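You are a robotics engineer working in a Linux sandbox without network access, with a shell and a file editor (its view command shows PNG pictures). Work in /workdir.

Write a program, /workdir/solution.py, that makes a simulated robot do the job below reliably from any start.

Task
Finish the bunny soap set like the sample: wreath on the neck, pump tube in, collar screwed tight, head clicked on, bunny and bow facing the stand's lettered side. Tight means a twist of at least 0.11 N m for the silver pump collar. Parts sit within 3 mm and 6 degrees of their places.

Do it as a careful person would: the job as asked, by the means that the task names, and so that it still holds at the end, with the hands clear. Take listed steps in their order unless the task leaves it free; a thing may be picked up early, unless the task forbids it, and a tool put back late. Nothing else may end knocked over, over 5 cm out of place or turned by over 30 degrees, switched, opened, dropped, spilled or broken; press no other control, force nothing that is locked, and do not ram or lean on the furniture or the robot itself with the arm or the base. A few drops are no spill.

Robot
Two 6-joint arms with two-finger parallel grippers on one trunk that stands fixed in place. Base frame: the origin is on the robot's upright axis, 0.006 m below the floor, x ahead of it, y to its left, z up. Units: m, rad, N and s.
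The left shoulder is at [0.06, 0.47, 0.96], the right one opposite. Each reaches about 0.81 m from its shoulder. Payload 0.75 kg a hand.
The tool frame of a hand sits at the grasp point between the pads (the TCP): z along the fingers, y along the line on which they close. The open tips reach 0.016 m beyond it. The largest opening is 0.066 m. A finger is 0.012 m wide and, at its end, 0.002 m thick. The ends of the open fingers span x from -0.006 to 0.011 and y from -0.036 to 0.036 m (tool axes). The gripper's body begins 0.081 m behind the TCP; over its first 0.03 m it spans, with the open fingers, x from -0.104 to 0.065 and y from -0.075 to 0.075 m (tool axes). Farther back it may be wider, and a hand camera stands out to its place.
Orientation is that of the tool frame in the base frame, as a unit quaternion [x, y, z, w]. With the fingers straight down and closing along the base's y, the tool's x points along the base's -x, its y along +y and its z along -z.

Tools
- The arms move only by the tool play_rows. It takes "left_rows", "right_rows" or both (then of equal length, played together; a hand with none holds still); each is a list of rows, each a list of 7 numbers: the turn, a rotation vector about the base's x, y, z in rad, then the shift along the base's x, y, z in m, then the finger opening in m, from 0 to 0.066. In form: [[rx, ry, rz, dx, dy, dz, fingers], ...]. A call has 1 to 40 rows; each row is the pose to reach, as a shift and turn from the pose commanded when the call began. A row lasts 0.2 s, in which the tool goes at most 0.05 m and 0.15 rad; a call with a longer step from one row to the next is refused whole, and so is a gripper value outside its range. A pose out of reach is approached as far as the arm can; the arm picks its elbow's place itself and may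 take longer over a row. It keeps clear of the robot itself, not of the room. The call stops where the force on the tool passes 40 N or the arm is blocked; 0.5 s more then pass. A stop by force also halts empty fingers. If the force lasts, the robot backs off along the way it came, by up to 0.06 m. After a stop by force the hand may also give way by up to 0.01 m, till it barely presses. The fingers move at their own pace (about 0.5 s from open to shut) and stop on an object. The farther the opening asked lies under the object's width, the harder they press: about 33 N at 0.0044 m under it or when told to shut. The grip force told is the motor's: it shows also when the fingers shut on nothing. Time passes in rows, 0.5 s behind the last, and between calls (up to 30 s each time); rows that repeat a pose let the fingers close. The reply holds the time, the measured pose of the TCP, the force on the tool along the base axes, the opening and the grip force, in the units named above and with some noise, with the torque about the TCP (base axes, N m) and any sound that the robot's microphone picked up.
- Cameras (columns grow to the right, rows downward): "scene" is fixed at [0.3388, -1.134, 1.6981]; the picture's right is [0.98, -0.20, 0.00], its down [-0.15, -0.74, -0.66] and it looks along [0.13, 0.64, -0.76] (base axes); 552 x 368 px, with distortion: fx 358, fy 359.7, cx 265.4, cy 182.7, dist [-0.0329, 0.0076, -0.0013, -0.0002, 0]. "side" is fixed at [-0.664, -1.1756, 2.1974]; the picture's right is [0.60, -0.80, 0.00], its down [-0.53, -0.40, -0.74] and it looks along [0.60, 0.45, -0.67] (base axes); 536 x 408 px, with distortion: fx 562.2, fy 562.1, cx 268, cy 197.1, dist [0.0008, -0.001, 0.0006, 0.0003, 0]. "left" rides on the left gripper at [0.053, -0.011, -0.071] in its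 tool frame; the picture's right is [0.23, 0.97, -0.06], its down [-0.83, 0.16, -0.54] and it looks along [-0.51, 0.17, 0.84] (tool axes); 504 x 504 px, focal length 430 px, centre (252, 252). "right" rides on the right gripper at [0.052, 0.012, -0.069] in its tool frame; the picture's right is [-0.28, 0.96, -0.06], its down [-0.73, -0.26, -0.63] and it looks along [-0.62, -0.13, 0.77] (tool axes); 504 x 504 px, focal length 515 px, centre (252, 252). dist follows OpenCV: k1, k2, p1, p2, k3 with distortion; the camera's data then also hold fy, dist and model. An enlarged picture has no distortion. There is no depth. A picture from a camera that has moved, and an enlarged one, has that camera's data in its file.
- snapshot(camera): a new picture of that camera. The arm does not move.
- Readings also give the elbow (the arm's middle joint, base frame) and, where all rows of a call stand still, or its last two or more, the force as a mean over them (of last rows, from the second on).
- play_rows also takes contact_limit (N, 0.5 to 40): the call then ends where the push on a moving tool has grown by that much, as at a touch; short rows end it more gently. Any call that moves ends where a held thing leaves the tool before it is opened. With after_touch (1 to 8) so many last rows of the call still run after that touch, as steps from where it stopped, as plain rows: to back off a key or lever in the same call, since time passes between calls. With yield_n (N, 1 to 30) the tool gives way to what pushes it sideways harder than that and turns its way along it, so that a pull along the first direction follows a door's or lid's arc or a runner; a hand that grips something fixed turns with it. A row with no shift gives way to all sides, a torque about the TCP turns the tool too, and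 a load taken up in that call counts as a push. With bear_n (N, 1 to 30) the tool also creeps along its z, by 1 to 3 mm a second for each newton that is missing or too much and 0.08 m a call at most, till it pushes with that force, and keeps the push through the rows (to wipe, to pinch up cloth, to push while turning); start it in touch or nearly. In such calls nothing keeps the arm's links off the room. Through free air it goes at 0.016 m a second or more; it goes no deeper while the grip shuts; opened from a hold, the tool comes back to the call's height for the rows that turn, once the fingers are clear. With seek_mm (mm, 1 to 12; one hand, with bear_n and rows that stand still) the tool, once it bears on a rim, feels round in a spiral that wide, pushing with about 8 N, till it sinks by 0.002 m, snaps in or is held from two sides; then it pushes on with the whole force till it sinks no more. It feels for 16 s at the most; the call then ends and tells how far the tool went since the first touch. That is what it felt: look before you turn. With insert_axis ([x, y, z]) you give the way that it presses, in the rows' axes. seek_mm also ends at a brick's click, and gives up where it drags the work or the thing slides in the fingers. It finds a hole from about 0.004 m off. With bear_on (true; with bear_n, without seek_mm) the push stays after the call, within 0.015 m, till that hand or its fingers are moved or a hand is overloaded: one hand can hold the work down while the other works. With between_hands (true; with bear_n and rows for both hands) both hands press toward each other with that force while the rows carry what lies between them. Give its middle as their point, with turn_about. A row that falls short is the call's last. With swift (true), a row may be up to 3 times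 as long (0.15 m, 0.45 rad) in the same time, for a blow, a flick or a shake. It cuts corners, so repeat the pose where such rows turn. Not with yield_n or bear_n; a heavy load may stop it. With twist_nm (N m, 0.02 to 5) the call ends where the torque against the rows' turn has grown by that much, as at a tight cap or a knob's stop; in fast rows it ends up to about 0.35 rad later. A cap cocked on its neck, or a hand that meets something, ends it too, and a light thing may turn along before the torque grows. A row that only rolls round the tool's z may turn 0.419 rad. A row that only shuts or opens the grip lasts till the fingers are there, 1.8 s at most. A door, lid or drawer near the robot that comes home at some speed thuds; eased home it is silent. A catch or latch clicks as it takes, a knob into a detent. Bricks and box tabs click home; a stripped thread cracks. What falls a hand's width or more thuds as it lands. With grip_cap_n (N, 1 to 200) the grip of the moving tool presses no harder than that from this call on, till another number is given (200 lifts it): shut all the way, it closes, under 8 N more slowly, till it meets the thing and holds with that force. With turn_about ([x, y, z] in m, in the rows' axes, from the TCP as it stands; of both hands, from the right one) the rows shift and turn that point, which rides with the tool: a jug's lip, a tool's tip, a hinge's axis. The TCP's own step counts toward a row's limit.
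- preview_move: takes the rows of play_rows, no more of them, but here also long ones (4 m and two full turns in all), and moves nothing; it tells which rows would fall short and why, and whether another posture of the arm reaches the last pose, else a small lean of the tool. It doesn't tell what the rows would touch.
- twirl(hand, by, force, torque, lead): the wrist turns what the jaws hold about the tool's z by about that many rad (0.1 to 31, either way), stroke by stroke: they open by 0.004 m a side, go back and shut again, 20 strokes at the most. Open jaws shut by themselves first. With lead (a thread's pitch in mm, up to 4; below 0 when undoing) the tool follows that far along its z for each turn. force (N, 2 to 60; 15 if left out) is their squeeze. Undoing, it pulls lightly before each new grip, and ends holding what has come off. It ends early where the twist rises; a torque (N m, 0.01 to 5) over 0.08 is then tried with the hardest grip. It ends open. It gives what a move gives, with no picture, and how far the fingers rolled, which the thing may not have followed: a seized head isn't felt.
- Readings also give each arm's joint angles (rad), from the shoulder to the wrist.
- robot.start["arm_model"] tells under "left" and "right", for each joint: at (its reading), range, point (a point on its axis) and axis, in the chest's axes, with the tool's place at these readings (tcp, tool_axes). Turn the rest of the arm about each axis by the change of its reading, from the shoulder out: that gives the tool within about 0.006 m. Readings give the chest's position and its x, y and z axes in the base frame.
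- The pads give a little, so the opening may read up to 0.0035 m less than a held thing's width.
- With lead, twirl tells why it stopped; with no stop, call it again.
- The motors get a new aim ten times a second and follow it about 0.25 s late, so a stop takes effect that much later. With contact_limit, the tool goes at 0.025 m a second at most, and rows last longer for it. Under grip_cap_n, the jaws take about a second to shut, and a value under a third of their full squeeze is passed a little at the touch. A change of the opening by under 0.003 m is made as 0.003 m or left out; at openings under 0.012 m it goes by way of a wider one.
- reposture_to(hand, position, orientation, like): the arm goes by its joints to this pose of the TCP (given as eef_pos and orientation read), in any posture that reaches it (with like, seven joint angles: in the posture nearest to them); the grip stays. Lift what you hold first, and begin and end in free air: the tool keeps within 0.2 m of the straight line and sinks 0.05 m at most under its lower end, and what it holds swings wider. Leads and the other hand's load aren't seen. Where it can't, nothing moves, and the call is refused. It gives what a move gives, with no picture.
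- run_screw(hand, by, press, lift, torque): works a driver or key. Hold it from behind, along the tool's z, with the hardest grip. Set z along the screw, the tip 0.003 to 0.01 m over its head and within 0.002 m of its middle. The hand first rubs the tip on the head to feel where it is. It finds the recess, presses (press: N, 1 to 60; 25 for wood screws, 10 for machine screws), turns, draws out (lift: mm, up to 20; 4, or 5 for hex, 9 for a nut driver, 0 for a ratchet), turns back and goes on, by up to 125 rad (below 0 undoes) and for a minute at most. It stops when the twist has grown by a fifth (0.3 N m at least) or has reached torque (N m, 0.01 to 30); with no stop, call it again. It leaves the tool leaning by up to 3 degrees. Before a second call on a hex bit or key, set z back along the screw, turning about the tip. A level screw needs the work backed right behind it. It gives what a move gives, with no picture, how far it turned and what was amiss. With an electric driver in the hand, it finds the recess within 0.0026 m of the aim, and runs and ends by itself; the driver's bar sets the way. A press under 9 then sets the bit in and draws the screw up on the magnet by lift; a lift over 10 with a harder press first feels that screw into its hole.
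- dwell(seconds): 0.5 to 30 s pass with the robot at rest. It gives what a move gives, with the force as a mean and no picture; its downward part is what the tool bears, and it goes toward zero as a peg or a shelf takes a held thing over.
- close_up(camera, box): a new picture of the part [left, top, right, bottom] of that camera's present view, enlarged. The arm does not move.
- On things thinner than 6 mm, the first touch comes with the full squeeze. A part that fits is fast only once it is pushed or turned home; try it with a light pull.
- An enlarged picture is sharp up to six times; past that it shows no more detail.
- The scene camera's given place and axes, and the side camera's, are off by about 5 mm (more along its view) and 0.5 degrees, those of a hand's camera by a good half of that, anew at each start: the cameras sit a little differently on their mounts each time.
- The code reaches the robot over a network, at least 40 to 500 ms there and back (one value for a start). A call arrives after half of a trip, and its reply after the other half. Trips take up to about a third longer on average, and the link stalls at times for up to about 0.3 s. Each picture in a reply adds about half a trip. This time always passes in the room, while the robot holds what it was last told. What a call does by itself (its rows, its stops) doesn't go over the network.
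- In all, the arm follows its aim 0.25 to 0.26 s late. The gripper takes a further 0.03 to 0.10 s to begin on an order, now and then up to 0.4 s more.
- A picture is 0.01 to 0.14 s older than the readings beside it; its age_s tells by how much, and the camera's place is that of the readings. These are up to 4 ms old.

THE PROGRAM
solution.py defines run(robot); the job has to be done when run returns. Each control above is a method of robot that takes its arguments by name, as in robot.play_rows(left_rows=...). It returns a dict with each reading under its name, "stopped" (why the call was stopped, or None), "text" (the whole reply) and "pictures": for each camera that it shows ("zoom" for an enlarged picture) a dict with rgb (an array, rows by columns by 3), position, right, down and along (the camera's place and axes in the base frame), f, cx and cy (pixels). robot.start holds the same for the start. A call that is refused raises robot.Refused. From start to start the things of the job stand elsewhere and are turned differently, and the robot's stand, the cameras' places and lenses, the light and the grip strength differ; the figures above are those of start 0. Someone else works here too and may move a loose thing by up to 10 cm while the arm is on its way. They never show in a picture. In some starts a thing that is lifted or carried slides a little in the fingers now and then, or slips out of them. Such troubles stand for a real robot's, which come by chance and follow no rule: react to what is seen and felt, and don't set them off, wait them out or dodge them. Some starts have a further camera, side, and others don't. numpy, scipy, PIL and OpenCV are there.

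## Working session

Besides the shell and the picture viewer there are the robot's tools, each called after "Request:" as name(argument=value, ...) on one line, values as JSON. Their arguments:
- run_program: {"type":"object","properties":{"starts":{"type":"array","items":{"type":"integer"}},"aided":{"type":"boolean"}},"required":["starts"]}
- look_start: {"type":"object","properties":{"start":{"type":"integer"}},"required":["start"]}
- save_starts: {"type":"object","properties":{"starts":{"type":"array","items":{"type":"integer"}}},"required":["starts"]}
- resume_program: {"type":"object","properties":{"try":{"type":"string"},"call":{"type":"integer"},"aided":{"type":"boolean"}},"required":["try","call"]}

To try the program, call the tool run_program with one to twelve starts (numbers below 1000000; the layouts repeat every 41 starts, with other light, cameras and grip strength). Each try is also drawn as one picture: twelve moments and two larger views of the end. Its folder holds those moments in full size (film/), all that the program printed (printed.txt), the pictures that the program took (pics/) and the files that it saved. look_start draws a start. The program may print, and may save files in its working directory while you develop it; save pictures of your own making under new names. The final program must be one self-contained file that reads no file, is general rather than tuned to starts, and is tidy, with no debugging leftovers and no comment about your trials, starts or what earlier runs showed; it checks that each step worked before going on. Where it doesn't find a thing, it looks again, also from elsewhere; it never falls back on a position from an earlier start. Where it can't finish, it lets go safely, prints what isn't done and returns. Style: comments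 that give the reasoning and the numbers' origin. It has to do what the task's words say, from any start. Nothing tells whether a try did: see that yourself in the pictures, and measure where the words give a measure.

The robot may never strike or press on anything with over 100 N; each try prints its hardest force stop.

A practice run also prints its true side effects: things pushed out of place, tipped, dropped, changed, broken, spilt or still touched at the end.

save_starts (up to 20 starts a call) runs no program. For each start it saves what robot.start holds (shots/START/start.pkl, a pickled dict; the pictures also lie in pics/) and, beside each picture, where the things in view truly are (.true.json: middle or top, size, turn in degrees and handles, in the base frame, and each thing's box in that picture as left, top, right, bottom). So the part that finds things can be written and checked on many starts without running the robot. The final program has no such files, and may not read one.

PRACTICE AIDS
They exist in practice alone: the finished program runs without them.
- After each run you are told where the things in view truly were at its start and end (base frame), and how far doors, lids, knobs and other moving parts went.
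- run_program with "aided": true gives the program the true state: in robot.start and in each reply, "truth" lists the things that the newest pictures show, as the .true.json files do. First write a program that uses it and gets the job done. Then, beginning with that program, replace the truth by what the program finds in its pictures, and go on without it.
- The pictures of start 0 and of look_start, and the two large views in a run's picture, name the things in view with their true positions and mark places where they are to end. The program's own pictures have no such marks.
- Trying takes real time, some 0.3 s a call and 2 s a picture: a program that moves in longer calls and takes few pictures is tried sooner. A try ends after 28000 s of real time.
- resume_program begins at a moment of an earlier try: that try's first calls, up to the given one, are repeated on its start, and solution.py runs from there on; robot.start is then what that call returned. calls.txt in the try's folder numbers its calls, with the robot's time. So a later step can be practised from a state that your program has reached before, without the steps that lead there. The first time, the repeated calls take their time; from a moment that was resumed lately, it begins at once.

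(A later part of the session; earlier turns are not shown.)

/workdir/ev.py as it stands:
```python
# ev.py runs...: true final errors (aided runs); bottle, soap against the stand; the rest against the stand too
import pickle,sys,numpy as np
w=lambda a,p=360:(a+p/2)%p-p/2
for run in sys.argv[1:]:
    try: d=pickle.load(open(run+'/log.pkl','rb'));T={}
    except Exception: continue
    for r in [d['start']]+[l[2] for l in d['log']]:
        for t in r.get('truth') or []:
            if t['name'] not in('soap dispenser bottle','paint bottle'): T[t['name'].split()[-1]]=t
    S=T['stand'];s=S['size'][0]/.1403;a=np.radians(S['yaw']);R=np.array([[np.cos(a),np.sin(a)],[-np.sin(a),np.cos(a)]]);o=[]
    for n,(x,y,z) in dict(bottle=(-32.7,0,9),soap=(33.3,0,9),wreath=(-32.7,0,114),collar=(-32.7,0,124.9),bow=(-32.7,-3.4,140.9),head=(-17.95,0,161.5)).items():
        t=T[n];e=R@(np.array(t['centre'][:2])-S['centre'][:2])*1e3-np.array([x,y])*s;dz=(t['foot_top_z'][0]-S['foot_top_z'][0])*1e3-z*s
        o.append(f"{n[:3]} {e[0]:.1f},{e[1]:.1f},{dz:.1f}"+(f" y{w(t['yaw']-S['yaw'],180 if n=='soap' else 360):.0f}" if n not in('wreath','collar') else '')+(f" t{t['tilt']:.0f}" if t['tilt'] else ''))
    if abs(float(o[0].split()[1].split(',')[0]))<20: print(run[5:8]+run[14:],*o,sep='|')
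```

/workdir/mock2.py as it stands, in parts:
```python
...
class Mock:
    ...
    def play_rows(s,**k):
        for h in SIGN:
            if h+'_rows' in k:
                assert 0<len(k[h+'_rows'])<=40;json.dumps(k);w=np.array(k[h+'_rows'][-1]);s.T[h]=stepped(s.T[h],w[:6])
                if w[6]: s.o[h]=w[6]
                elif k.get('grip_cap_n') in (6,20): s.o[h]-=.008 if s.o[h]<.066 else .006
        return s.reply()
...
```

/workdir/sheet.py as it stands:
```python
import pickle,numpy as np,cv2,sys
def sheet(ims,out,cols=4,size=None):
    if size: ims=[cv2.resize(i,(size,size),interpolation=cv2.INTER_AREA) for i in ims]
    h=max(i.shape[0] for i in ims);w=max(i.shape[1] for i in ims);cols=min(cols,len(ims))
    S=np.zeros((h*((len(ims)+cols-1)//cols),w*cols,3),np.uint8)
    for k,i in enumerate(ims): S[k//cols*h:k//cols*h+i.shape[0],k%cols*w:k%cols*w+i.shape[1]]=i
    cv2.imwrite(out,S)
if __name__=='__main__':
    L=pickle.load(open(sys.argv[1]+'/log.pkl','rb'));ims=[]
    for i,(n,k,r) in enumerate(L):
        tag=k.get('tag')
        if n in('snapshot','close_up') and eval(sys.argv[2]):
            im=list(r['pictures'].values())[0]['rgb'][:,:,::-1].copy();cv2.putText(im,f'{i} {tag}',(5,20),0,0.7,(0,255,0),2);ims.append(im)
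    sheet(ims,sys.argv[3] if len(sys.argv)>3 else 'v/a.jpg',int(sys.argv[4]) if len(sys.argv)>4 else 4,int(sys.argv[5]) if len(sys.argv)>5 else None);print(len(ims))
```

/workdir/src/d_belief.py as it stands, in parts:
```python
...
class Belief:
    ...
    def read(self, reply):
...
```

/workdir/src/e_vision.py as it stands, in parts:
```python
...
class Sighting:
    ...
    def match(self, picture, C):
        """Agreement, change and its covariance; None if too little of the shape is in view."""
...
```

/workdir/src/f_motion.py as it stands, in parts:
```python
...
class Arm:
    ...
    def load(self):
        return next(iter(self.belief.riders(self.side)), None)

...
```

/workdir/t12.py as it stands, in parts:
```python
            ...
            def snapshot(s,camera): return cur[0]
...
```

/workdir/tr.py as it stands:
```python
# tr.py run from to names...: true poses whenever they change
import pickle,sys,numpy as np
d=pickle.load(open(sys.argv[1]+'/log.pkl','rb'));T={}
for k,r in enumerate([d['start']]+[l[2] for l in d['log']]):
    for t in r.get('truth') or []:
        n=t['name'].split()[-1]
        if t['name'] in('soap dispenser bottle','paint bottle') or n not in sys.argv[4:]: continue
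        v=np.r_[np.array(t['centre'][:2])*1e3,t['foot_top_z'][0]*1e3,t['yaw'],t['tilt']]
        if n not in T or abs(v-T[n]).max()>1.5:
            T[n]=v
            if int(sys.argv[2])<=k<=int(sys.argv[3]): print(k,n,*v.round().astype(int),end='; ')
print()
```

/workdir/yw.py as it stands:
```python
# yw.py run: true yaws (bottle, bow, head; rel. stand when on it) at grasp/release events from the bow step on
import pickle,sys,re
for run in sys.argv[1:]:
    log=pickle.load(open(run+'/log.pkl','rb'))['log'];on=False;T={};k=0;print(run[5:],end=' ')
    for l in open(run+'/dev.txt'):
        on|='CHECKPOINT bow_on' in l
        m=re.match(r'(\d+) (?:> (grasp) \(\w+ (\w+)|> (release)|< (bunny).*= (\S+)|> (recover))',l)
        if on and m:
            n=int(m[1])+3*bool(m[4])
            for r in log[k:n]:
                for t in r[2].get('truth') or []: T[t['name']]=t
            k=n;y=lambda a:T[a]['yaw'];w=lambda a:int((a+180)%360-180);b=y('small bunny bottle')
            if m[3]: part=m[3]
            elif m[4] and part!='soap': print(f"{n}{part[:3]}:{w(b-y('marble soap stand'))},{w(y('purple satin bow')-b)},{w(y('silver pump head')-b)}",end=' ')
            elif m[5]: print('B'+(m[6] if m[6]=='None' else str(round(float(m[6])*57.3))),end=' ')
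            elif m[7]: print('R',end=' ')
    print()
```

```bash
cd /workdir; python3 yw.py runs/036_start*; python3 ev.py runs/036_start*; echo; python3 tr.py runs/036_start135 100 409 bottle; awk '/CHECKPOINT bottle_with/,/seek/' runs/036_start135/dev.txt | cut -c1-140 | grep -v "step " | head -90
```

```text
036_start130 B-69 B0 337bow:-4,-1,-73 B0 R B0 401hea:-4,-1,-1 R R R R R R 
036_start132 B-166 B-1 307bow:76,59,0 354bow:76,-1,0 B0 390hea:76,-1,-15 445hea:76,-1,-2 B-1 546bot:15,-1,-2 589bot:-1,0,-2 B-2 R 
036_start134 BNone BNone BNone B81 B0 402bow:59,-1,107 B1 R B1 478hea:59,0,7 B-2 631bot:-4,10,9 B-3 688bow:-4,3,8 B-3 R B-3 B-2 831bot:-1,4,9 R B-1 R B-1 R B-1 R R 
036_start135 
036_start136 BNone BNone B38 B0 351bow:-170,0,-98 B-1 396hea:-170,0,-1 B1 502bot:-13,0,-2 549bot:0,0,-1 B0 R 
036_start137 B-101 B0 359bow:54,1,122 B0 394hea:54,1,27 435hea:54,1,-1 B1 539bot:67,1,-1 587bot:1,1,-1 B0 R 
036_start138 B-59 B0 315bow:-96,0,99 B0 359hea:-96,-1,-1 B0 475bot:0,-2,-1 B0 R 
036_start141 BNone BNone BNone B106 B0 371bow:40,-1,140 B0 413hea:40,-1,-3 B0 541bot:22,-1,-2 587bot:0,0,-2 B-1 R 
036132|bot 0.4,-1.5,-0.1 y-1|soa -0.5,-0.4,-0.1 y1|wre -0.8,-0.8,-0.4|col 0.4,-1.5,-0.4|bow 0.2,-1.2,-0.6 y-1|hea 0.0,-1.8,-0.5 y-3 t1
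036134|bot -0.5,-0.2,0.5 y-1|soa -1.1,0.3,0.5 y-1|wre -0.6,-1.2,-0.3|col -0.5,-0.2,-0.5|bow -0.9,0.0,-0.6 y3|hea -1.0,2.2,-0.9 y8 t1
036136|bot -0.6,-1.3,0.1 y0|soa 0.4,-0.1,0.1 y0|wre -1.1,-2.2,-1.1|col -0.6,-1.3,-0.9|bow -1.1,-1.1,-0.6 y0|hea -0.8,-2.3,-0.9 y-1 t1
036137|bot -1.2,1.3,0.3 y1|soa 0.0,-0.0,0.3 y0|wre -2.1,1.7,-0.7|col -1.2,1.3,-0.4|bow -1.4,1.8,-0.6 y2|hea -0.9,1.0,-0.8 y0 t1
036138|bot 0.1,0.7,-0.7 y0|soa 0.1,-1.3,-0.7 y0|wre -0.5,-0.1,-0.5|col 0.1,0.7,-1.1|bow -1.7,1.6,-0.6 y-2|hea -0.6,0.7,-0.6 y-1 t2
036141|bot -0.2,0.3,0.4 y0|soa -1.3,-0.6,0.4 y-2|wre -0.2,0.3,-0.9|col -0.2,0.3,-1.3|bow -0.3,1.3,-1.6 y0|hea 0.1,-0.4,-1.2 y-2 t1

110 bottle 403 328 762 -56 7; 111 bottle 415 328 762 -56 5; 112 bottle 410 328 764 -56 0; 138 bottle 409 328 796 -57 0; 140 bottle 409 329 818 -57 0; 141 bottle 8144 -3518 -60003 -9 15; 
94 CHECKPOINT bottle_within_
94 < bench (left) = ([410.  130.  759.6] 0.9027)
94 < choose (bottle [410. 130.] None) = (left/h270/p0/t165/c0.0 [410. 130.])
94 > grasp (left bottle left/h270/p0/t165/c0.0)
95 . l [413.2 329.7 907.3] F 1 0 -3 T 0.0 o 29.5 0  
96 . l [413.3 330.1 939.7] F 1 0 -4 T 0.04 o 29.5 0  
97 . l [414.3 323.7 944.2] F -5 2 -1 T 0.05 o 29.5 0  
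98 . l [411.6 325.1 925.4] F 1 0 2 T 0.04 o 29.5 0  
99 fit bottle 0.70 chi 2 0.4d 0.4mm
99 fit wreath 0.54 chi 0 0.2d 0.2mm
99 fit bottle 0.70 chi 1 0.6d 1.3mm
99 fit wreath 0.53 chi 1 0.1d 0.6mm
100 . l [412.6 325.8 911. ] F 0 0 4 T 0.02 o 29.5 0  
101 . l [412.2 325.5 903.7] F 0 0 2 T 0.02 o 29.5 0  
102 fit bottle 0.75 chi 2 0.3d 0.3mm
102 fit wreath 0.51 chi 0 0.2d 0.2mm
102 fit bottle 0.77 chi 1 0.4d 1.2mm
102 fit wreath 0.51 chi 1 0.4d 0.3mm
103 . l [411.2 326.  901.9] F -2 0 1 T -0.03 o 29.5 0  
104 . l [412.4 325.7 901.8] F 0 0 2 T -0.01 o 29.5 0  
104 trim 1.1 2 0.5 q3 1.87
105 . l [413.6 325.1 895.6] F 0 0 3 T 0.0 o 29.5 0  
106 . l [412.5 325.5 890.5] F 2 0 3 T -0.02 o 29.5 0  
107 . l [412.6 325.4 888.3] F -5 3 0 T -0.05 o 29.5 0  
107 < sink ([414.2 316.2 884.3]) = -0.001193
108 . l [412.6 325.1 888.2] F -5 2 0 T 0.0 o 23.9 5 {'grip_cap_n': 6} 
109 . l [412.6 325.1 888.2] F -2 1 1 T -0.01 o 23.3 30 {'grip_cap_n': 30} 
110 . l [413.1 325.2 920.9] F 1 -1 -4 T 0.01 o 14.8 0  
111 fit wreath 0.19 chi 4 1.6d 1.9mm
111 fit bottle 0.15 chi 2 1.4d 2.8mm
111 fit wreath 0.26 chi 6 17.5d 5.2mm
111 fit bottle 0.38 chi 17 20.7d 30.4mm
111 > recover (the bottle has slipped)
112 . l [414.  324.9 922.7] F 1 -1 -3 T 0.05 o 25.0 0  
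113 . l [ 415.7  324.5 1065.5] F -1 0 -3 T -0.02 o 25.0 0  
114 . l [ 327.3  369.6 1063.4] F -4 1 -2 T -0.02 o 25.0 0  
115 . l [ 327.6  369.8 1055.1] F 1 0 2 T 0.02 o 25.0 0  
116 . l [ 327.5  370.  1073.1] F -3 1 -2 T -0.04 o 25.0 0  
117 . l [ 352.   315.  1073.1] F -5 3 -3 T -0.03 o 25.0 0  
118 . l [ 351.4  313.8 1073.9] F -2 1 -1 T -0.02 o 25.0 0  
119 . l [ 351.4  313.8 1073.9] F -1 1 -1 T 0.01 o 65.6 0  
119 < view ([415.5 318.7 818.1] (sample stand bottle holder tube wreath soap bow collar head) 0.3491) = left
123 fit stand 0.81 chi 1 0.2d 1.1mm
123 fit holder 0.77 chi 2 0.3d 0.9mm
123 fit tube 0.71 chi 1 0.4d 1.0mm
123 fit wreath 0.67 chi 1 2.3d 3.3mm
123 fit collar 0.81 chi 1 0.1d 0.2mm
123 seek bottle True [413.  318.2 759.7] 42
```

```bash
cd /workdir && awk '$1>=124 && $1<=143' runs/036_start135/dev.txt | cut -c1-140 | grep -v "step \|fit"; cat > sl.py <<'EOF'
# all runs: slips and the lifts
import glob,re,collections
L=collections.Counter()
for f in sorted(glob.glob('runs/0[23]*/dev.txt')):
    run=f.split('/')[1]
    if int(run[:3])<25: continue
    part=None;n0=0;k=collections.Counter()
    for l in open(f):
        m=re.match(r'(\d+) > grasp \(\w+ (\w+) (\S+)',l) or re.match(r'(\d+) > pick \(\w+ (\w+) (\S+)',l)
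        if m: part=m[2];mv=m[3];L[part]+=1;k['all']+=1
        if 'grip_cap_n' in l: n0=int(l.split()[0]);g=l.split(' o ')[1][:30]
        if 'recover' in l and ('slipped' in l or 'left the tool' in l): print(run,part,'grasp no',k['all'],mv,'calls after grip',int(l.split()[0])-n0,g.split('{')[0],l.split('(')[1][:25].strip())
print(L)
EOF
python3 sl.py
```

```text
124 . l [ 351.4  313.8 1073.9] F -2 1 -2 T 0.03 o 30.6 0  
125 . l [408.4 325.8 923.3] F 6 -3 0 T 0.07 o 30.6 0  
126 . l [411.2 325.8 923.9] F 6 -3 -1 T 0.0 o 30.6 0  
128 . l [412.  324.6 911.3] F -1 0 2 T 0.01 o 30.6 0  
129 . l [411.1 324.5 904.2] F 1 0 2 T 0.0 o 30.6 0  
131 . l [411.  323.8 903.3] F -1 0 2 T 0.0 o 30.6 0  
132 . l [411.4 323.8 903.3] F 0 0 2 T 0.07 o 30.6 0  
133 . l [411.2 324.2 902.9] F 1 -1 2 T -0.02 o 30.6 0  
133 trim 0.9 3 0.6 q3 1.87
134 . l [412.1 326.  897. ] F 1 -1 2 T 0.1 o 30.6 0  
135 . l [411.8 325.1 889.6] F 0 0 3 T -0.05 o 30.6 0  
135 < sink ([413.6 315.4 884.5]) = 0.0001603
136 . l [411.8 324.5 888.4] F 3 0 6 T 0.04 o 23.5 6 {'grip_cap_n': 6} 
137 . l [411.8 324.5 888.4] F 1 -1 5 T -0.03 o 22.9 32 {'grip_cap_n': 30} 
138 . l [411.8 324.8 920.5] F 2 -1 -5 T 0.01 o 22.9 32  
139 > place (left bottle [410. 130.] 13)
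140 . l [411.1 325.3 942.9] F 0 -1 -4 T 0.03 o 22.9 32  
141 ! l [341.4 346.3 947.7] F 0 1 0 T 0.0 o 0.0 24  {'stopped': 'stopped in row 4 (left hand): the held thing left the tool; the commanded p
141 > recover (stopped in row 4 (left hand): the held thing left the tool; the commanded pose is now the measured one)
142 . l [341.4 346.3 947.7] F 2 -1 1 T -0.03 o 10.0 0  
143 . l [ 341.8  346.9 1065.8] F 1 0 -3 T -0.03 o 10.0 0  
028_start52 bottle grasp no 2 left/h285/p0/t105/c0.0) calls after grip 1 23.1 31  stopped in row 5
029_start53 bottle grasp no 9 left/h195/p-12/t0/c1.9) calls after grip 1 20.0 31  stopped in row 5
032_start88 bottle grasp no 9 left/h195/p-12/t0/c1.2) calls after grip 4 21.3 31  stopped in row 36
035_start126 bow grasp no 5 right/h180/p-24/t0/c17.3) calls after grip 6 26.7 7  stopped in row 5
036_start130 soap grasp no 9 left/h180/p-36/t0/c5.6) calls after grip 6 35.3 4  stopped in row 2
036_start135 bottle grasp no 3 left/h270/p0/t165/c0.0) calls after grip 2 23.3 30  the bottle has slipped)
036_start135 bottle grasp no 4 left/h240/p0/t195/c0.0) calls after grip 4 22.9 32  stopped in row 4
Counter({'bottle': 126, 'bow': 118, 'head': 103, 'wreath': 82, 'collar': 74, 'soap': 74, 'tube': 69})
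```

```bash
cd /workdir && cat > sl2.py <<'EOF'
# jumps of a held part against the read tool pose
import glob,re,pickle,numpy as np,sys
from scipy.spatial.transform import Rotation as R
w=lambda a:(a+180)%360-180
NM=dict(bottle='small bunny bottle',wreath='paper rose wreath',tube='white pump tube',bow='purple satin bow',soap='oval guest soap',collar='silver pump collar',head='silver pump head')
for f in sorted(glob.glob('runs/0[23]*/log.pkl')):
    run=f.split('/')[1]
    if int(run[:3])<27 or run[:3]=='031': continue
    log=pickle.load(open(f,'rb'))['log'];spans=[];cur=None
    for l in open(f[:-7]+'dev.txt'):
        m=re.match(r'(\d+) > (?:grasp|pick) \((\w+) (\w+)',l)
        if m: cur=[m[2],m[3],None,None]
        if cur and 'grip_cap_n' in l: cur[2]=int(l.split()[0])
        if cur and cur[2] and (' trim ' in l or 'recover' in l or '> release' in l): cur[3]=int(l.split()[0]);spans.append(cur);cur=None
    out=[]
    for h,part,a,b in spans:
        prev=None
        for n in range(a,b+1):
            r=log[n-1][2];t=next((t for t in r.get('truth') or [] if t['name']==NM[part]),None)
            if t is None or h+'_eef_pos' not in r: continue
            M=R.from_quat(r[h+'_orientation']).as_matrix();c=np.array(t['centre']);
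            if len(c)<3: c=np.r_[c,np.mean(t['foot_top_z'])]
            v=np.r_[M.T@(c-r[h+'_eef_pos'])*1e3,w(t['yaw']-np.degrees(np.arctan2(M[1,1],M[0,1]))),t['tilt'],r[h+'_opening']*1e3]
            if prev is not None:
                d=v-prev;d[3]=w(d[3])
                if abs(d[2])>3.5 or abs(d[3])>3 or abs(d[5])>1: out.append(f'{part}+{n-a}:'+','.join(f'{x:.0f}' for x in d))
            prev=v
    if out: print(run[:3],run[9:],*out)
EOF
python3 sl2.py | cut -c1-330
```

```text
027 43 wreath+4:-1,0,0,-4,1,-1 collar+4:-7,4,-4,0,0,0 soap+3:1,1,2,4,3,0
027 47 collar+3:-3,-4,4,-3,2,0 collar+4:8,-6,11,-2,1,0 head+3:1,5,11,1,0,0 soap+4:1,5,-5,-0,1,0
027 48 collar+4:-7,-5,8,-0,2,0 soap+4:0,0,-6,23,46,0 soap+5:6,-2,-1,-23,-42,0
027 50 tube+1:-1,-1,-0,4,0,0 collar+1:0,0,4,3,1,0 head+3:3,1,-0,-4,0,0
027 52 bow+5:1,2,0,6,-10,0
028 52 wreath+4:-9,-5,-1,6,1,-1 bottle+1:-6,3,29,3,6,-23
028 60 wreath+5:-0,-1,0,6,-2,-1
029 55 bow+4:-0,3,0,8,5,-0
029 58 wreath+5:-20,9,-2,-9,1,-2 bow+4:-8,-2,5,1,3,0 bottle+4:11,13,-7,5,1,0
029 59 tube+1:0,-0,0,-4,0,-0 bow+4:-0,14,-9,-1,2,0 soap+3:2,-4,10,-2,1,0
030 42 collar+4:-1,0,1,-4,1,0 collar+3:1,1,-0,-9,-1,-0 bow+6:-0,0,1,-3,-2,-0
030 45 collar+4:-1,4,9,1,1,0 bow+3:1,2,-1,3,0,0 soap+4:5,-1,5,-0,-1,0
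030 51 bow+4:-5,14,1,-4,3,0 head+1:0,0,1,5,1,0 soap+4:4,-0,3,-3,0,0
030 60 collar+4:-3,4,-0,-5,2,-0 head+3:5,5,4,-0,4,0 soap+4:1,2,13,5,2,0
032 41 tube+1:0,-1,0,5,0,0 head+3:-5,6,-6,2,-1,0
032 84 collar+4:-9,2,-5,1,1,0
032 85 bow+4:1,-4,6,-0,0,0
032 88 collar+4:4,-5,8,-2,0,0 bow+4:-14,-2,3,3,3,0 head+3:1,5,11,-2,1,0 soap+4:1,6,-6,-0,1,0 bottle+4:7,34,29,-12,-1,-21
032 89 soap+4:-1,0,-6,24,47,0 soap+5:8,-2,-1,-24,-43,0
032 91 tube+1:0,0,0,-7,0,-0 bow+3:-1,-1,0,5,2,0 head+3:-2,3,1,-4,1,0
033 41 collar+4:3,-7,-2,7,1,-0 bow+4:1,0,1,6,1,-0 head+3:-5,7,-4,2,0,0 bottle+4:17,-5,6,2,10,0
033 86 soap+4:4,-1,4,-1,0,0
033 88 wreath+5:2,-1,1,6,0,-1 bottle+4:13,11,5,-2,1,-0 collar+4:-13,8,19,-3,3,-0 head+3:1,4,12,-2,0,0 soap+4:2,4,-5,1,1,0
033 91 collar+4:0,10,4,2,1,0
033 92 collar+4:-3,-1,4,1,-1,0 soap+4:2,0,2,-4,1,-0
033 93 wreath+4:-10,-6,0,-4,1,-0 bow+4:-12,1,-4,-6,23,-0
033 94 bow+5:1,-0,1,-6,1,0 head+3:-0,1,1,-3,0,0 soap+3:-0,1,2,3,-1,0
033 99 wreath+4:-16,10,-5,-1,1,0 bow+4:-7,-2,5,0,3,0 head+4:14,-0,2,-3,1,0 bottle+4:10,13,-7,4,-1,0
034 100 bottle+3:-5,1,-6,-1,4,0 bow+2:4,-3,-3,-5,2,-2
034 101 soap+4:-3,2,8,0,2,0
034 124 collar+3:-1,0,1,-4,1,0 collar+3:1,-1,0,-12,0,-1 soap+4:1,-0,2,4,0,0
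034 41 collar+3:2,-6,4,-1,0,0 bow+4:2,-1,1,-12,2,-1 head+3:-4,4,-5,-6,1,-0
034 96 bow+4:-1,2,1,4,3,0 bow+2:-1,-2,2,1,1,-3
035 126 bottle+4:-2,2,0,4,1,-0 bow+4:1,6,8,-1,0,0 bow+6:-139,287,126,-131,170,-27 bow+1:0,1,5,-2,0,-0
035 128 bow+3:0,-0,0,4,0,-0 bow+4:-4,7,-1,4,4,0 bow+1:3,-1,0,-2,0,-3
035 129 collar+3:3,-10,11,-4,2,0 head+3:-1,5,12,-2,1,0
035 131 tube+4:-2,4,-1,-5,3,-0 bow+3:-2,-1,0,6,1,-1
035 133 collar+4:-8,4,6,1,1,0
036 130 collar+4:10,5,5,-0,2,0 soap+4:-1,0,-5,25,47,0 soap+5:8,-2,-2,-23,-44,0 soap+6:-12,-7,22,20,86,-29
036 134 bow+4:-12,-0,-4,-2,2,0 head+4:-3,8,7,4,6,0
036 135 bottle+1:-2,-9,31,1,7,-8 bottle+4:-8136,1719,60876,27,15,-23
036 136 wreath+5:1,-0,0,4,0,-0 tube+4:-10,4,1,-15,1,-0
036 141 wreath+4:-8,-2,2,4,3,-1 tube+4:-7,-2,1,-4,2,-0 collar+4:-6,-9,-8,0,0,0 bow+3:-0,3,-0,-6,0,0 bow+4:4,3,0,-6,2,-0 soap+4:-0,1,13,-0,0,0
```

```bash
cd /workdir && cat > sl3.py <<'EOF'
# innovations of the load's fit at the first look after the travel
import glob,re
for f in sorted(glob.glob('runs/03[3-9]*/dev.txt')):
    run=f.split('/')[1];part=None;out=[];n=None;fits=[]
    for l in open(f):
        m=re.match(r'(\d+) > place \(\w+ (\w+) (\S+)',l)
        if m: part=m[2];n=None;fits=[];name='head' if part=='bottle' and clicked else part
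        if 'CHECKPOINT wreath' in l: clicked=False
        if 'CHECKPOINT soap' in l: clicked=True
        m=part and re.match(r'(\d+) fit (\w+) (\S+) chi (\d+) (\S+)d (\S+)mm',l)
        if m and m[2]==name and n in(None,m[1]): n=m[1];fits.append(tuple(map(float,m.groups()[2:])))
        elif fits and l.split()[0]!=n:
            b=max(fits)
            if b[2]>3 or b[3]>1.5: out.append(f'{n}{part}:{fits[0][0]}>{b[0]},{b[2]}d,{b[3]}mm')
            part=None;fits=[]
    print(run[:3],run[9:],*out,end=' | ' if not out else '\n')
EOF
python3 sl3.py
```

```text
033 41 178collar:0.71>0.71,3.2d,0.1mm 343bow:0.72>0.75,4.9d,0.1mm 384head:0.57>0.62,3.8d,0.4mm 499bottle:0.71>0.72,3.4d,1.0mm
033 86 583bottle:0.56>0.58,2.3d,2.0mm
033 88 69wreath:0.37>0.61,5.4d,1.6mm 104bottle:0.5>0.58,0.6d,1.6mm 179collar:0.48>0.66,1.3d,4.7mm
033 91 | 033 92 108bottle:0.74>0.74,1.3d,2.8mm 402soap:0.69>0.85,3.5d,2.5mm
033 93 62wreath:0.42>0.54,4.6d,0.7mm 356bow:0.64>0.73,5.1d,0.2mm 395head:0.53>0.67,3.2d,2.8mm
033 94 350bow:0.61>0.65,4.8d,0.7mm 452soap:0.47>0.75,4.7d,4.4mm
033 99 474bottle:0.72>0.75,12.0d,1.0mm
034 100 | 034 101 | 034 124 504soap:0.81>0.84,3.7d,2.5mm
034 41 136tube:0.63>0.64,3.2d,0.1mm 180collar:0.33>0.77,2.8d,4.3mm 327bow:0.73>0.74,4.1d,0.2mm 362bow:0.56>0.69,12.1d,0.4mm 450head:0.57>0.65,23.5d,3.5mm
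034 95 500soap:0.8>0.8,0.6d,2.1mm
034 96 103wreath:0.34>0.54,3.8d,2.1mm 347bow:0.59>0.65,5.7d,0.1mm
034 97 114bottle:0.6>0.61,0.9d,2.0mm 462soap:0.84>0.86,3.1d,1.0mm
034 98 | 035 125 | 035 126 343bow:0.52>0.52,1.4d,2.3mm 356bow:0.44>0.51,9.0d,1.2mm
035 128 307bow:0.62>0.73,7.3d,0.1mm 966bottle:0.68>0.71,7.7d,0.8mm
035 129 952head:0.17>0.32,9.5d,8.4mm
035 131 369bow:0.65>0.7,6.7d,0.2mm 590head:0.53>0.56,2.6d,2.1mm
035 133 667bottle:0.69>0.7,0.6d,1.7mm
036 130 381head:0.65>0.66,3.3d,0.4mm 515soap:0.28>0.28,0.3d,3.1mm
036 132 537bottle:0.68>0.7,3.1d,1.5mm
036 134 136tube:0.58>0.58,3.2d,0.2mm 613bottle:0.48>0.66,11.4d,8.4mm
036 135 | 036 136 87wreath:0.55>0.64,4.1d,0.2mm
036 137 | 036 138 103bottle:0.64>0.64,1.1d,2.3mm 411soap:0.76>0.8,5.6d,2.0mm 456bottle:0.66>0.68,5.1d,3.6mm
036 141 98wreath:0.53>0.72,4.6d,2.0mm 352bow:0.52>0.8,12.5d,1.0mm 398head:0.52>0.58,6.6d,1.1mm
```

```bash
cd /workdir && python3 tr.py runs/032_start88 480 560 bottle; cp solution.py sol_y3.py; cat > solution.py <<'EOF'
import numpy as np
def run(robot):
    def go(d, n, o=0., **k):
        r = robot.play_rows(left_rows=[[0, 0, 0, *(np.array(d) * 1e-3 * (i + 1) / n).tolist(), o] for i in range(n)], **k)
        t = next((t for t in r.get('truth') or [] if t['name'] == 'small bunny bottle'), None)
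        e = np.array(r['left_eef_pos']) * 1e3
        print(f"{r['time']:.0f}s", t and f"{e[2] - t['foot_top_z'][0] * 1e3:.0f} up{t['foot_top_z'][0] * 1e3 - 764:.0f} t{t['tilt']}", f"o{r['left_opening'] * 1e3:.1f}", (r['stopped'] or '')[:50], end='; ')
        return r
    robot.snapshot(camera='left')
    go([0, 0, 20], 4)
    for k in range(30):
        r = go([-20 * (-1) ** k, 0, 0], 10)
        if r['left_opening'] < .015: break
EOF
```

```text
552 bottle 355 66 801 78 1; 554 bottle 355 66 808 78 1; 555 bottle 464 94 777 -94 0; 
```

Request:
resume_program(try="036_start135", call=137, aided=true)

```text
start 135: the program ran to its end; ended at 303 s after 32 calls; force stops 0; side effects: set bottle is still touched; picture: runs/037_start135/film.png
truly, at the start (base frame, m): marble soap stand middle [0.488, 0.07, 0.772], turned -111.0 degrees; small bunny bottle middle [0.411, 0.329, 0.823], turned -57.0 degrees; paper rose wreath middle [0.358, 0.097, 0.769], turned 180.0 degrees; white pump tube middle [0.44, 0.221, 0.841], turned -71.0 degrees; purple satin bow middle [0.316, -0.148, 0.77], turned -162.0 degrees; oval guest soap middle [0.39, 0.003, 0.773], turned -36.0 degrees; silver pump collar middle [0.338, 0.181, 0.772], turned -63.0 degrees; silver pump head middle [0.327, 0.013, 0.772], turned 58.0 degrees; tall pump holder middle [0.44, 0.221, 0.82], turned -87.0 degrees; sample soap set middle [0.413, -0.145, 0.858], turned -104.0 degrees; glitter jar lid middle [0.464, 0.555, 0.886], turned -78.0 degrees; scalloped paper plate middle [0.643, 0.203, 0.812], turned -68.0 degrees; wrapped napkin pack middle [0.67, 0.212, 0.81], turned -67.0 degrees; sealed sequin box middle [0.589, 0.416, 0.78], turned -53.0 degrees; glitter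 jar middle [0.464, 0.555, 0.827], turned -78.0 degrees; black plastic tray middle [0.589, 0.416, 0.77], turned -53.0 degrees
truly, at the end (base frame, m): marble soap stand middle [0.488, 0.07, 0.772], turned -111.0 degrees; small bunny bottle middle [0.405, 0.327, 0.84], turned -59.0 degrees; paper rose wreath middle [0.406, 0.327, 0.883], turned -2.0 degrees; white pump tube middle [0.44, 0.221, 0.841], turned -71.0 degrees; purple satin bow middle [0.316, -0.148, 0.77], turned -162.0 degrees; oval guest soap middle [0.39, 0.003, 0.773], turned -36.0 degrees; silver pump collar middle [0.338, 0.181, 0.772], turned -63.0 degrees; silver pump head middle [0.327, 0.013, 0.772], turned 58.0 degrees; tall pump holder middle [0.44, 0.221, 0.82], turned -87.0 degrees; glitter jar lid middle [0.464, 0.555, 0.886], turned -78.0 degrees; sealed sequin box middle [0.589, 0.416, 0.78], turned -53.0 degrees; black plastic tray middle [0.589, 0.416, 0.77], turned -53.0 degrees; glitter jar middle [0.464, 0.555, 0.827], turned -78.0 degrees; scalloped paper plate middle [0.643, 0.203, 0.812], turned -68.0 degrees; wrapped napkin pack middle [0.67, 0.212, 0.81], turned -67.0 degrees; paint bottle cap middle [0.67, 0.53, 0.863], turned -40.0 degrees
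222s 125 up7 t2 o22.9 ; 224s 125 up11 t1 o22.9 ; 227s 124 up16 t0 o22.9 ; 230s 126 up11 t1 o22.9 ; 232s 124 up17 t0 o22.9 ; 235s 124 up12 t1 o22.9 ; 238s 125 up16 t0 o22.9 ; 240s 126 up10 t1 o22.9 ; 243s 124 up16 t0 o22.9 ; 246s 125 up11 t1 o22.9 ; 249s 124 up16 t0 o22.9 ; 251s 125 up11 t1 o22.9 ; 254s 125 up16 t0 o22.9 ; 257s 126 up11 t1 o22.9 ; 260s 124 up17 t0 o22.9 ; 262s 126 up11 t1 o22.9 ; 265s 125 up16 t0 o22.9 ; 268s 125 up11 t1 o22.9 ; 270s 125 up16 t0 o22.9 ; 273s 125 up11 t1 o22.8 ; 276s 124 up16 t0 o22.8 ; 278s 126 up11 t1 o22.8 ; 281s 124 up17 t0 o22.8 ; 284s 126 up11 t1 o22.8 ; 287s 125 up16 t0 o22.8 ; 289s 124 up12 t1 o22.8 ; 292s 125 up16 t0 o22.8 ; 295s 126 up11 t1 o22.8 ; 297s 125 up15 t0 o22.8 ; 300s 125 up11 t1 o22.8 ; 303s 125 up16 t0 o22.8 ;
```

```bash
cd /workdir && python3 - <<'EOF'
s=open('solution.py').read()
s=s[:s.index("    go([0, 0, 20], 4)")]+'''    for k in range(16):
        r = go([0, 0, 10 * (k < 7)], 10)
        if r['left_opening'] < .015: return
    for k in range(14):
        r = go([-70 * (-1) ** k, 0, 0], 20 if k < 4 else 4)
        if r['left_opening'] < .015: break
'''
open('solution.py','w').write(s)
EOF
```

```text
(no output)
```

Request:
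resume_program(try="036_start135", call=137, aided=true)

```text
start 135: the program ran to its end; ended at 265 s after 18 calls; force stops 0; side effects: none; picture: runs/038_start135/film.png
truly, at the start (base frame, m): marble soap stand middle [0.488, 0.07, 0.772], turned -111.0 degrees; small bunny bottle middle [0.411, 0.329, 0.823], turned -57.0 degrees; paper rose wreath middle [0.358, 0.097, 0.769], turned 180.0 degrees; white pump tube middle [0.44, 0.221, 0.841], turned -71.0 degrees; purple satin bow middle [0.316, -0.148, 0.77], turned -162.0 degrees; oval guest soap middle [0.39, 0.003, 0.773], turned -36.0 degrees; silver pump collar middle [0.338, 0.181, 0.772], turned -63.0 degrees; silver pump head middle [0.327, 0.013, 0.772], turned 58.0 degrees; tall pump holder middle [0.44, 0.221, 0.82], turned -87.0 degrees; sample soap set middle [0.413, -0.145, 0.858], turned -104.0 degrees; glitter jar lid middle [0.464, 0.555, 0.886], turned -78.0 degrees; scalloped paper plate middle [0.643, 0.203, 0.812], turned -68.0 degrees; wrapped napkin pack middle [0.67, 0.212, 0.81], turned -67.0 degrees; sealed sequin box middle [0.589, 0.416, 0.78], turned -53.0 degrees; glitter jar middle [0.464, 0.555, 0.827], turned -78.0 degrees; black plastic tray middle [0.589, 0.416, 0.77], turned -53.0 degrees
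truly, at the end (base frame, m): marble soap stand middle [0.488, 0.07, 0.772], turned -111.0 degrees; small bunny bottle middle [0.402, 0.325, 0.824], turned -64.0 degrees; paper rose wreath middle [0.401, 0.325, 0.867], turned -3.0 degrees; white pump tube middle [0.44, 0.221, 0.841], turned -71.0 degrees; purple satin bow middle [0.316, -0.148, 0.77], turned -162.0 degrees; oval guest soap middle [0.39, 0.003, 0.773], turned -36.0 degrees; silver pump collar middle [0.338, 0.181, 0.772], turned -63.0 degrees; silver pump head middle [0.327, 0.013, 0.772], turned 58.0 degrees; tall pump holder middle [0.44, 0.221, 0.82], turned -87.0 degrees; glitter jar lid middle [0.464, 0.555, 0.886], turned -78.0 degrees; glitter jar middle [0.464, 0.555, 0.827], turned -78.0 degrees; sealed sequin box middle [0.589, 0.416, 0.78], turned -53.0 degrees; black plastic tray middle [0.589, 0.416, 0.77], turned -53.0 degrees; scalloped paper plate middle [0.643, 0.203, 0.812], turned -68.0 degrees; wrapped napkin pack middle [0.67, 0.212, 0.81], turned -67.0 degrees; paint bottle middle [0.67, 0.53, 0.953], turned -31.0 degrees
223s 125 up0 t1 o22.9 ; 225s 126 up6 t2 o22.9 ; 228s 126 up16 t2 o22.9 ; 231s 125 up27 t2 o22.9 ; 234s 126 up37 t1 o22.9 ; 236s 125 up46 t2 o22.9 ; 239s 126 up56 t2 o22.9 ; 242s 125 up57 t2 o22.9 ; 244s 125 up57 t2 o22.9 ; 247s 125 up57 t2 o22.9 ; 250s 125 up57 t2 o22.9 ; 252s 125 up57 t2 o22.9 ; 255s 125 up57 t2 o22.9 ; 258s 125 up57 t2 o22.9 ; 261s 125 up57 t2 o22.9 ; 263s 125 up57 t2 o22.9 ; 265s 187 up0 t2 o0.0 stopped in row 4 (left hand): the held thing left ;
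```

```bash
cd /workdir && cp sol_y3.py solution.py; python3 hz.py runs/036_start134 | cut -c1-400; awk '$1>=440 && $1<=480' runs/036_start134/dev.txt | grep "fit head\|>\|view\|trim" | cut -c1-100; cat fits.py; cat t19.py
```

```text
036_start134 454:z171,y8 455:z164,y8 464:z156,y7 466:z154,y7 472:z151,y7 474:z146,y7 rel CHE 512:z143,y7 513:z145,y7 515:z141,y7 523:z141,y5 hea 524:z153,y8,up-1 525:z151,y8 gra rel gra 606:z151,y8,up23 608:z151,y8,up46 609:z152,y8,up55 610:z151,y8,up48 617:z152,y9,up25 618:z152,y9,up19 624:z151,y8,up17 626:z151,y8,up14 627:z151,y9,up10 rel gra rel rec gra 793:z153,y8,up38 795:z152,y8,up44 796:z15
440 trim 0.8 3 0.5 q3 1.59
448 fit head 0.46 chi 5 0.9d 2.5mm
448 fit head 0.57 chi 5 12.7d 3.5mm
448 > place (left head bottle 0)
452 fit head 0.63 chi 1 0.7d 0.3mm
452 fit head 0.63 chi 0 0.5d 0.6mm
456 fit head 0.66 chi 1 1.0d 0.2mm
456 fit head 0.62 chi 1 3.7d 2.2mm
463 trim 2.0 6 0.4 q3 1.89
475 > release (left bottle)
478 fit head 0.18 chi 4 2.5d 2.1mm
478 fit head 0.40 chi 16 8.7d 12.6mm
478 > inspect (head)
import pickle,sys,cv2,numpy as np
from sheet import sheet
ims=[]
for n,name,sc,jpg,a,b in pickle.load(open(sys.argv[1]+'/fits.pkl','rb')):
    sc=sc or 0
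    if eval(sys.argv[2]):
        im=cv2.imdecode(jpg,1);k=504/len(im);im=cv2.resize(im,(504,504))
        for P,c in((a,(255,128,0)),(b,(0,0,255))):
            for q in (P if P is not None else []): cv2.circle(im,tuple(np.clip(q*16*k,-1e5,1e5).astype(int)),20,c,-1,cv2.LINE_AA,4)
        cv2.putText(im,f'{n} {name} {sc:.2f}',(5,495),0,.9,(0,255,0),2);ims.append(im)
print(len(ims));sheet(ims[-24:],'v/a.jpg',int(sys.argv[3]) if len(sys.argv)>3 else 5,int(sys.argv[4]) if len(sys.argv)>4 else 300)
# believed minus true yaw (rel. stand) after each look
import rp2;from rp2 import *
rp2.say=lambda *a:None
run,cp,step=sys.argv[1:4]
job,log=resume('runs/'+run,cp);B=job.belief
def truth(n):
    T={}
    for l in log[:n]:
        for t in l[2].get('truth') or []:
            if short(t): T[short(t)]=t
    return T
def errs():
    T=truth(DEV['n']);return ' '.join(f"{k[:3]} {wrap(yaw_of(B.between('stand',k))-(T[k]['yaw']-T['stand']['yaw'])*DEG)/DEG:+.1f}" for k in B.family('bottle') if k in('bottle','bow','head'))
ol=job.eyes.look;ot=B.turn_axes;last=[0]
def l(side,*n,**k):
    r=ol(side,*n,**k)
    if 'bottle' in n: print(DEV['n'],side[0],errs(),end=' | ')
    return r
def t(*a,**k): ot(*a,**k);print(DEV['n'],'BUNNY',errs())
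job.eyes.look=l;B.turn_axes=t
try:
    for s in job.steps()[int(step):]: job.attempt(*s)
except End as e: print('end',e)
```

```bash
cd /workdir && python3 tr.py runs/036_start134 436 526 head; python3 fits.py runs/036_start134 "name=='head' and 430<=n<=479" 4 380
```

```text
445 head 397 65 767 168 0; 447 head 395 68 798 169 0; 449 head 395 66 996 169 1; 450 head 413 145 996 73 7; 451 head 415 149 946 73 8; 454 head 418 145 928 74 9; 455 head 418 145 921 74 9; 458 head 416 145 920 74 9; 460 head 414 145 920 73 10; 461 head 416 145 920 73 10; 464 head 419 145 914 73 9; 465 head 417 145 913 73 10; 472 head 417 145 909 73 13; 474 head 416 145 904 73 21; 512 head 416 145 902 73 23; 515 head 416 146 900 73 26; 524 head 414 152 910 75 1; 525 head 416 144 909 75 3; 
12
```

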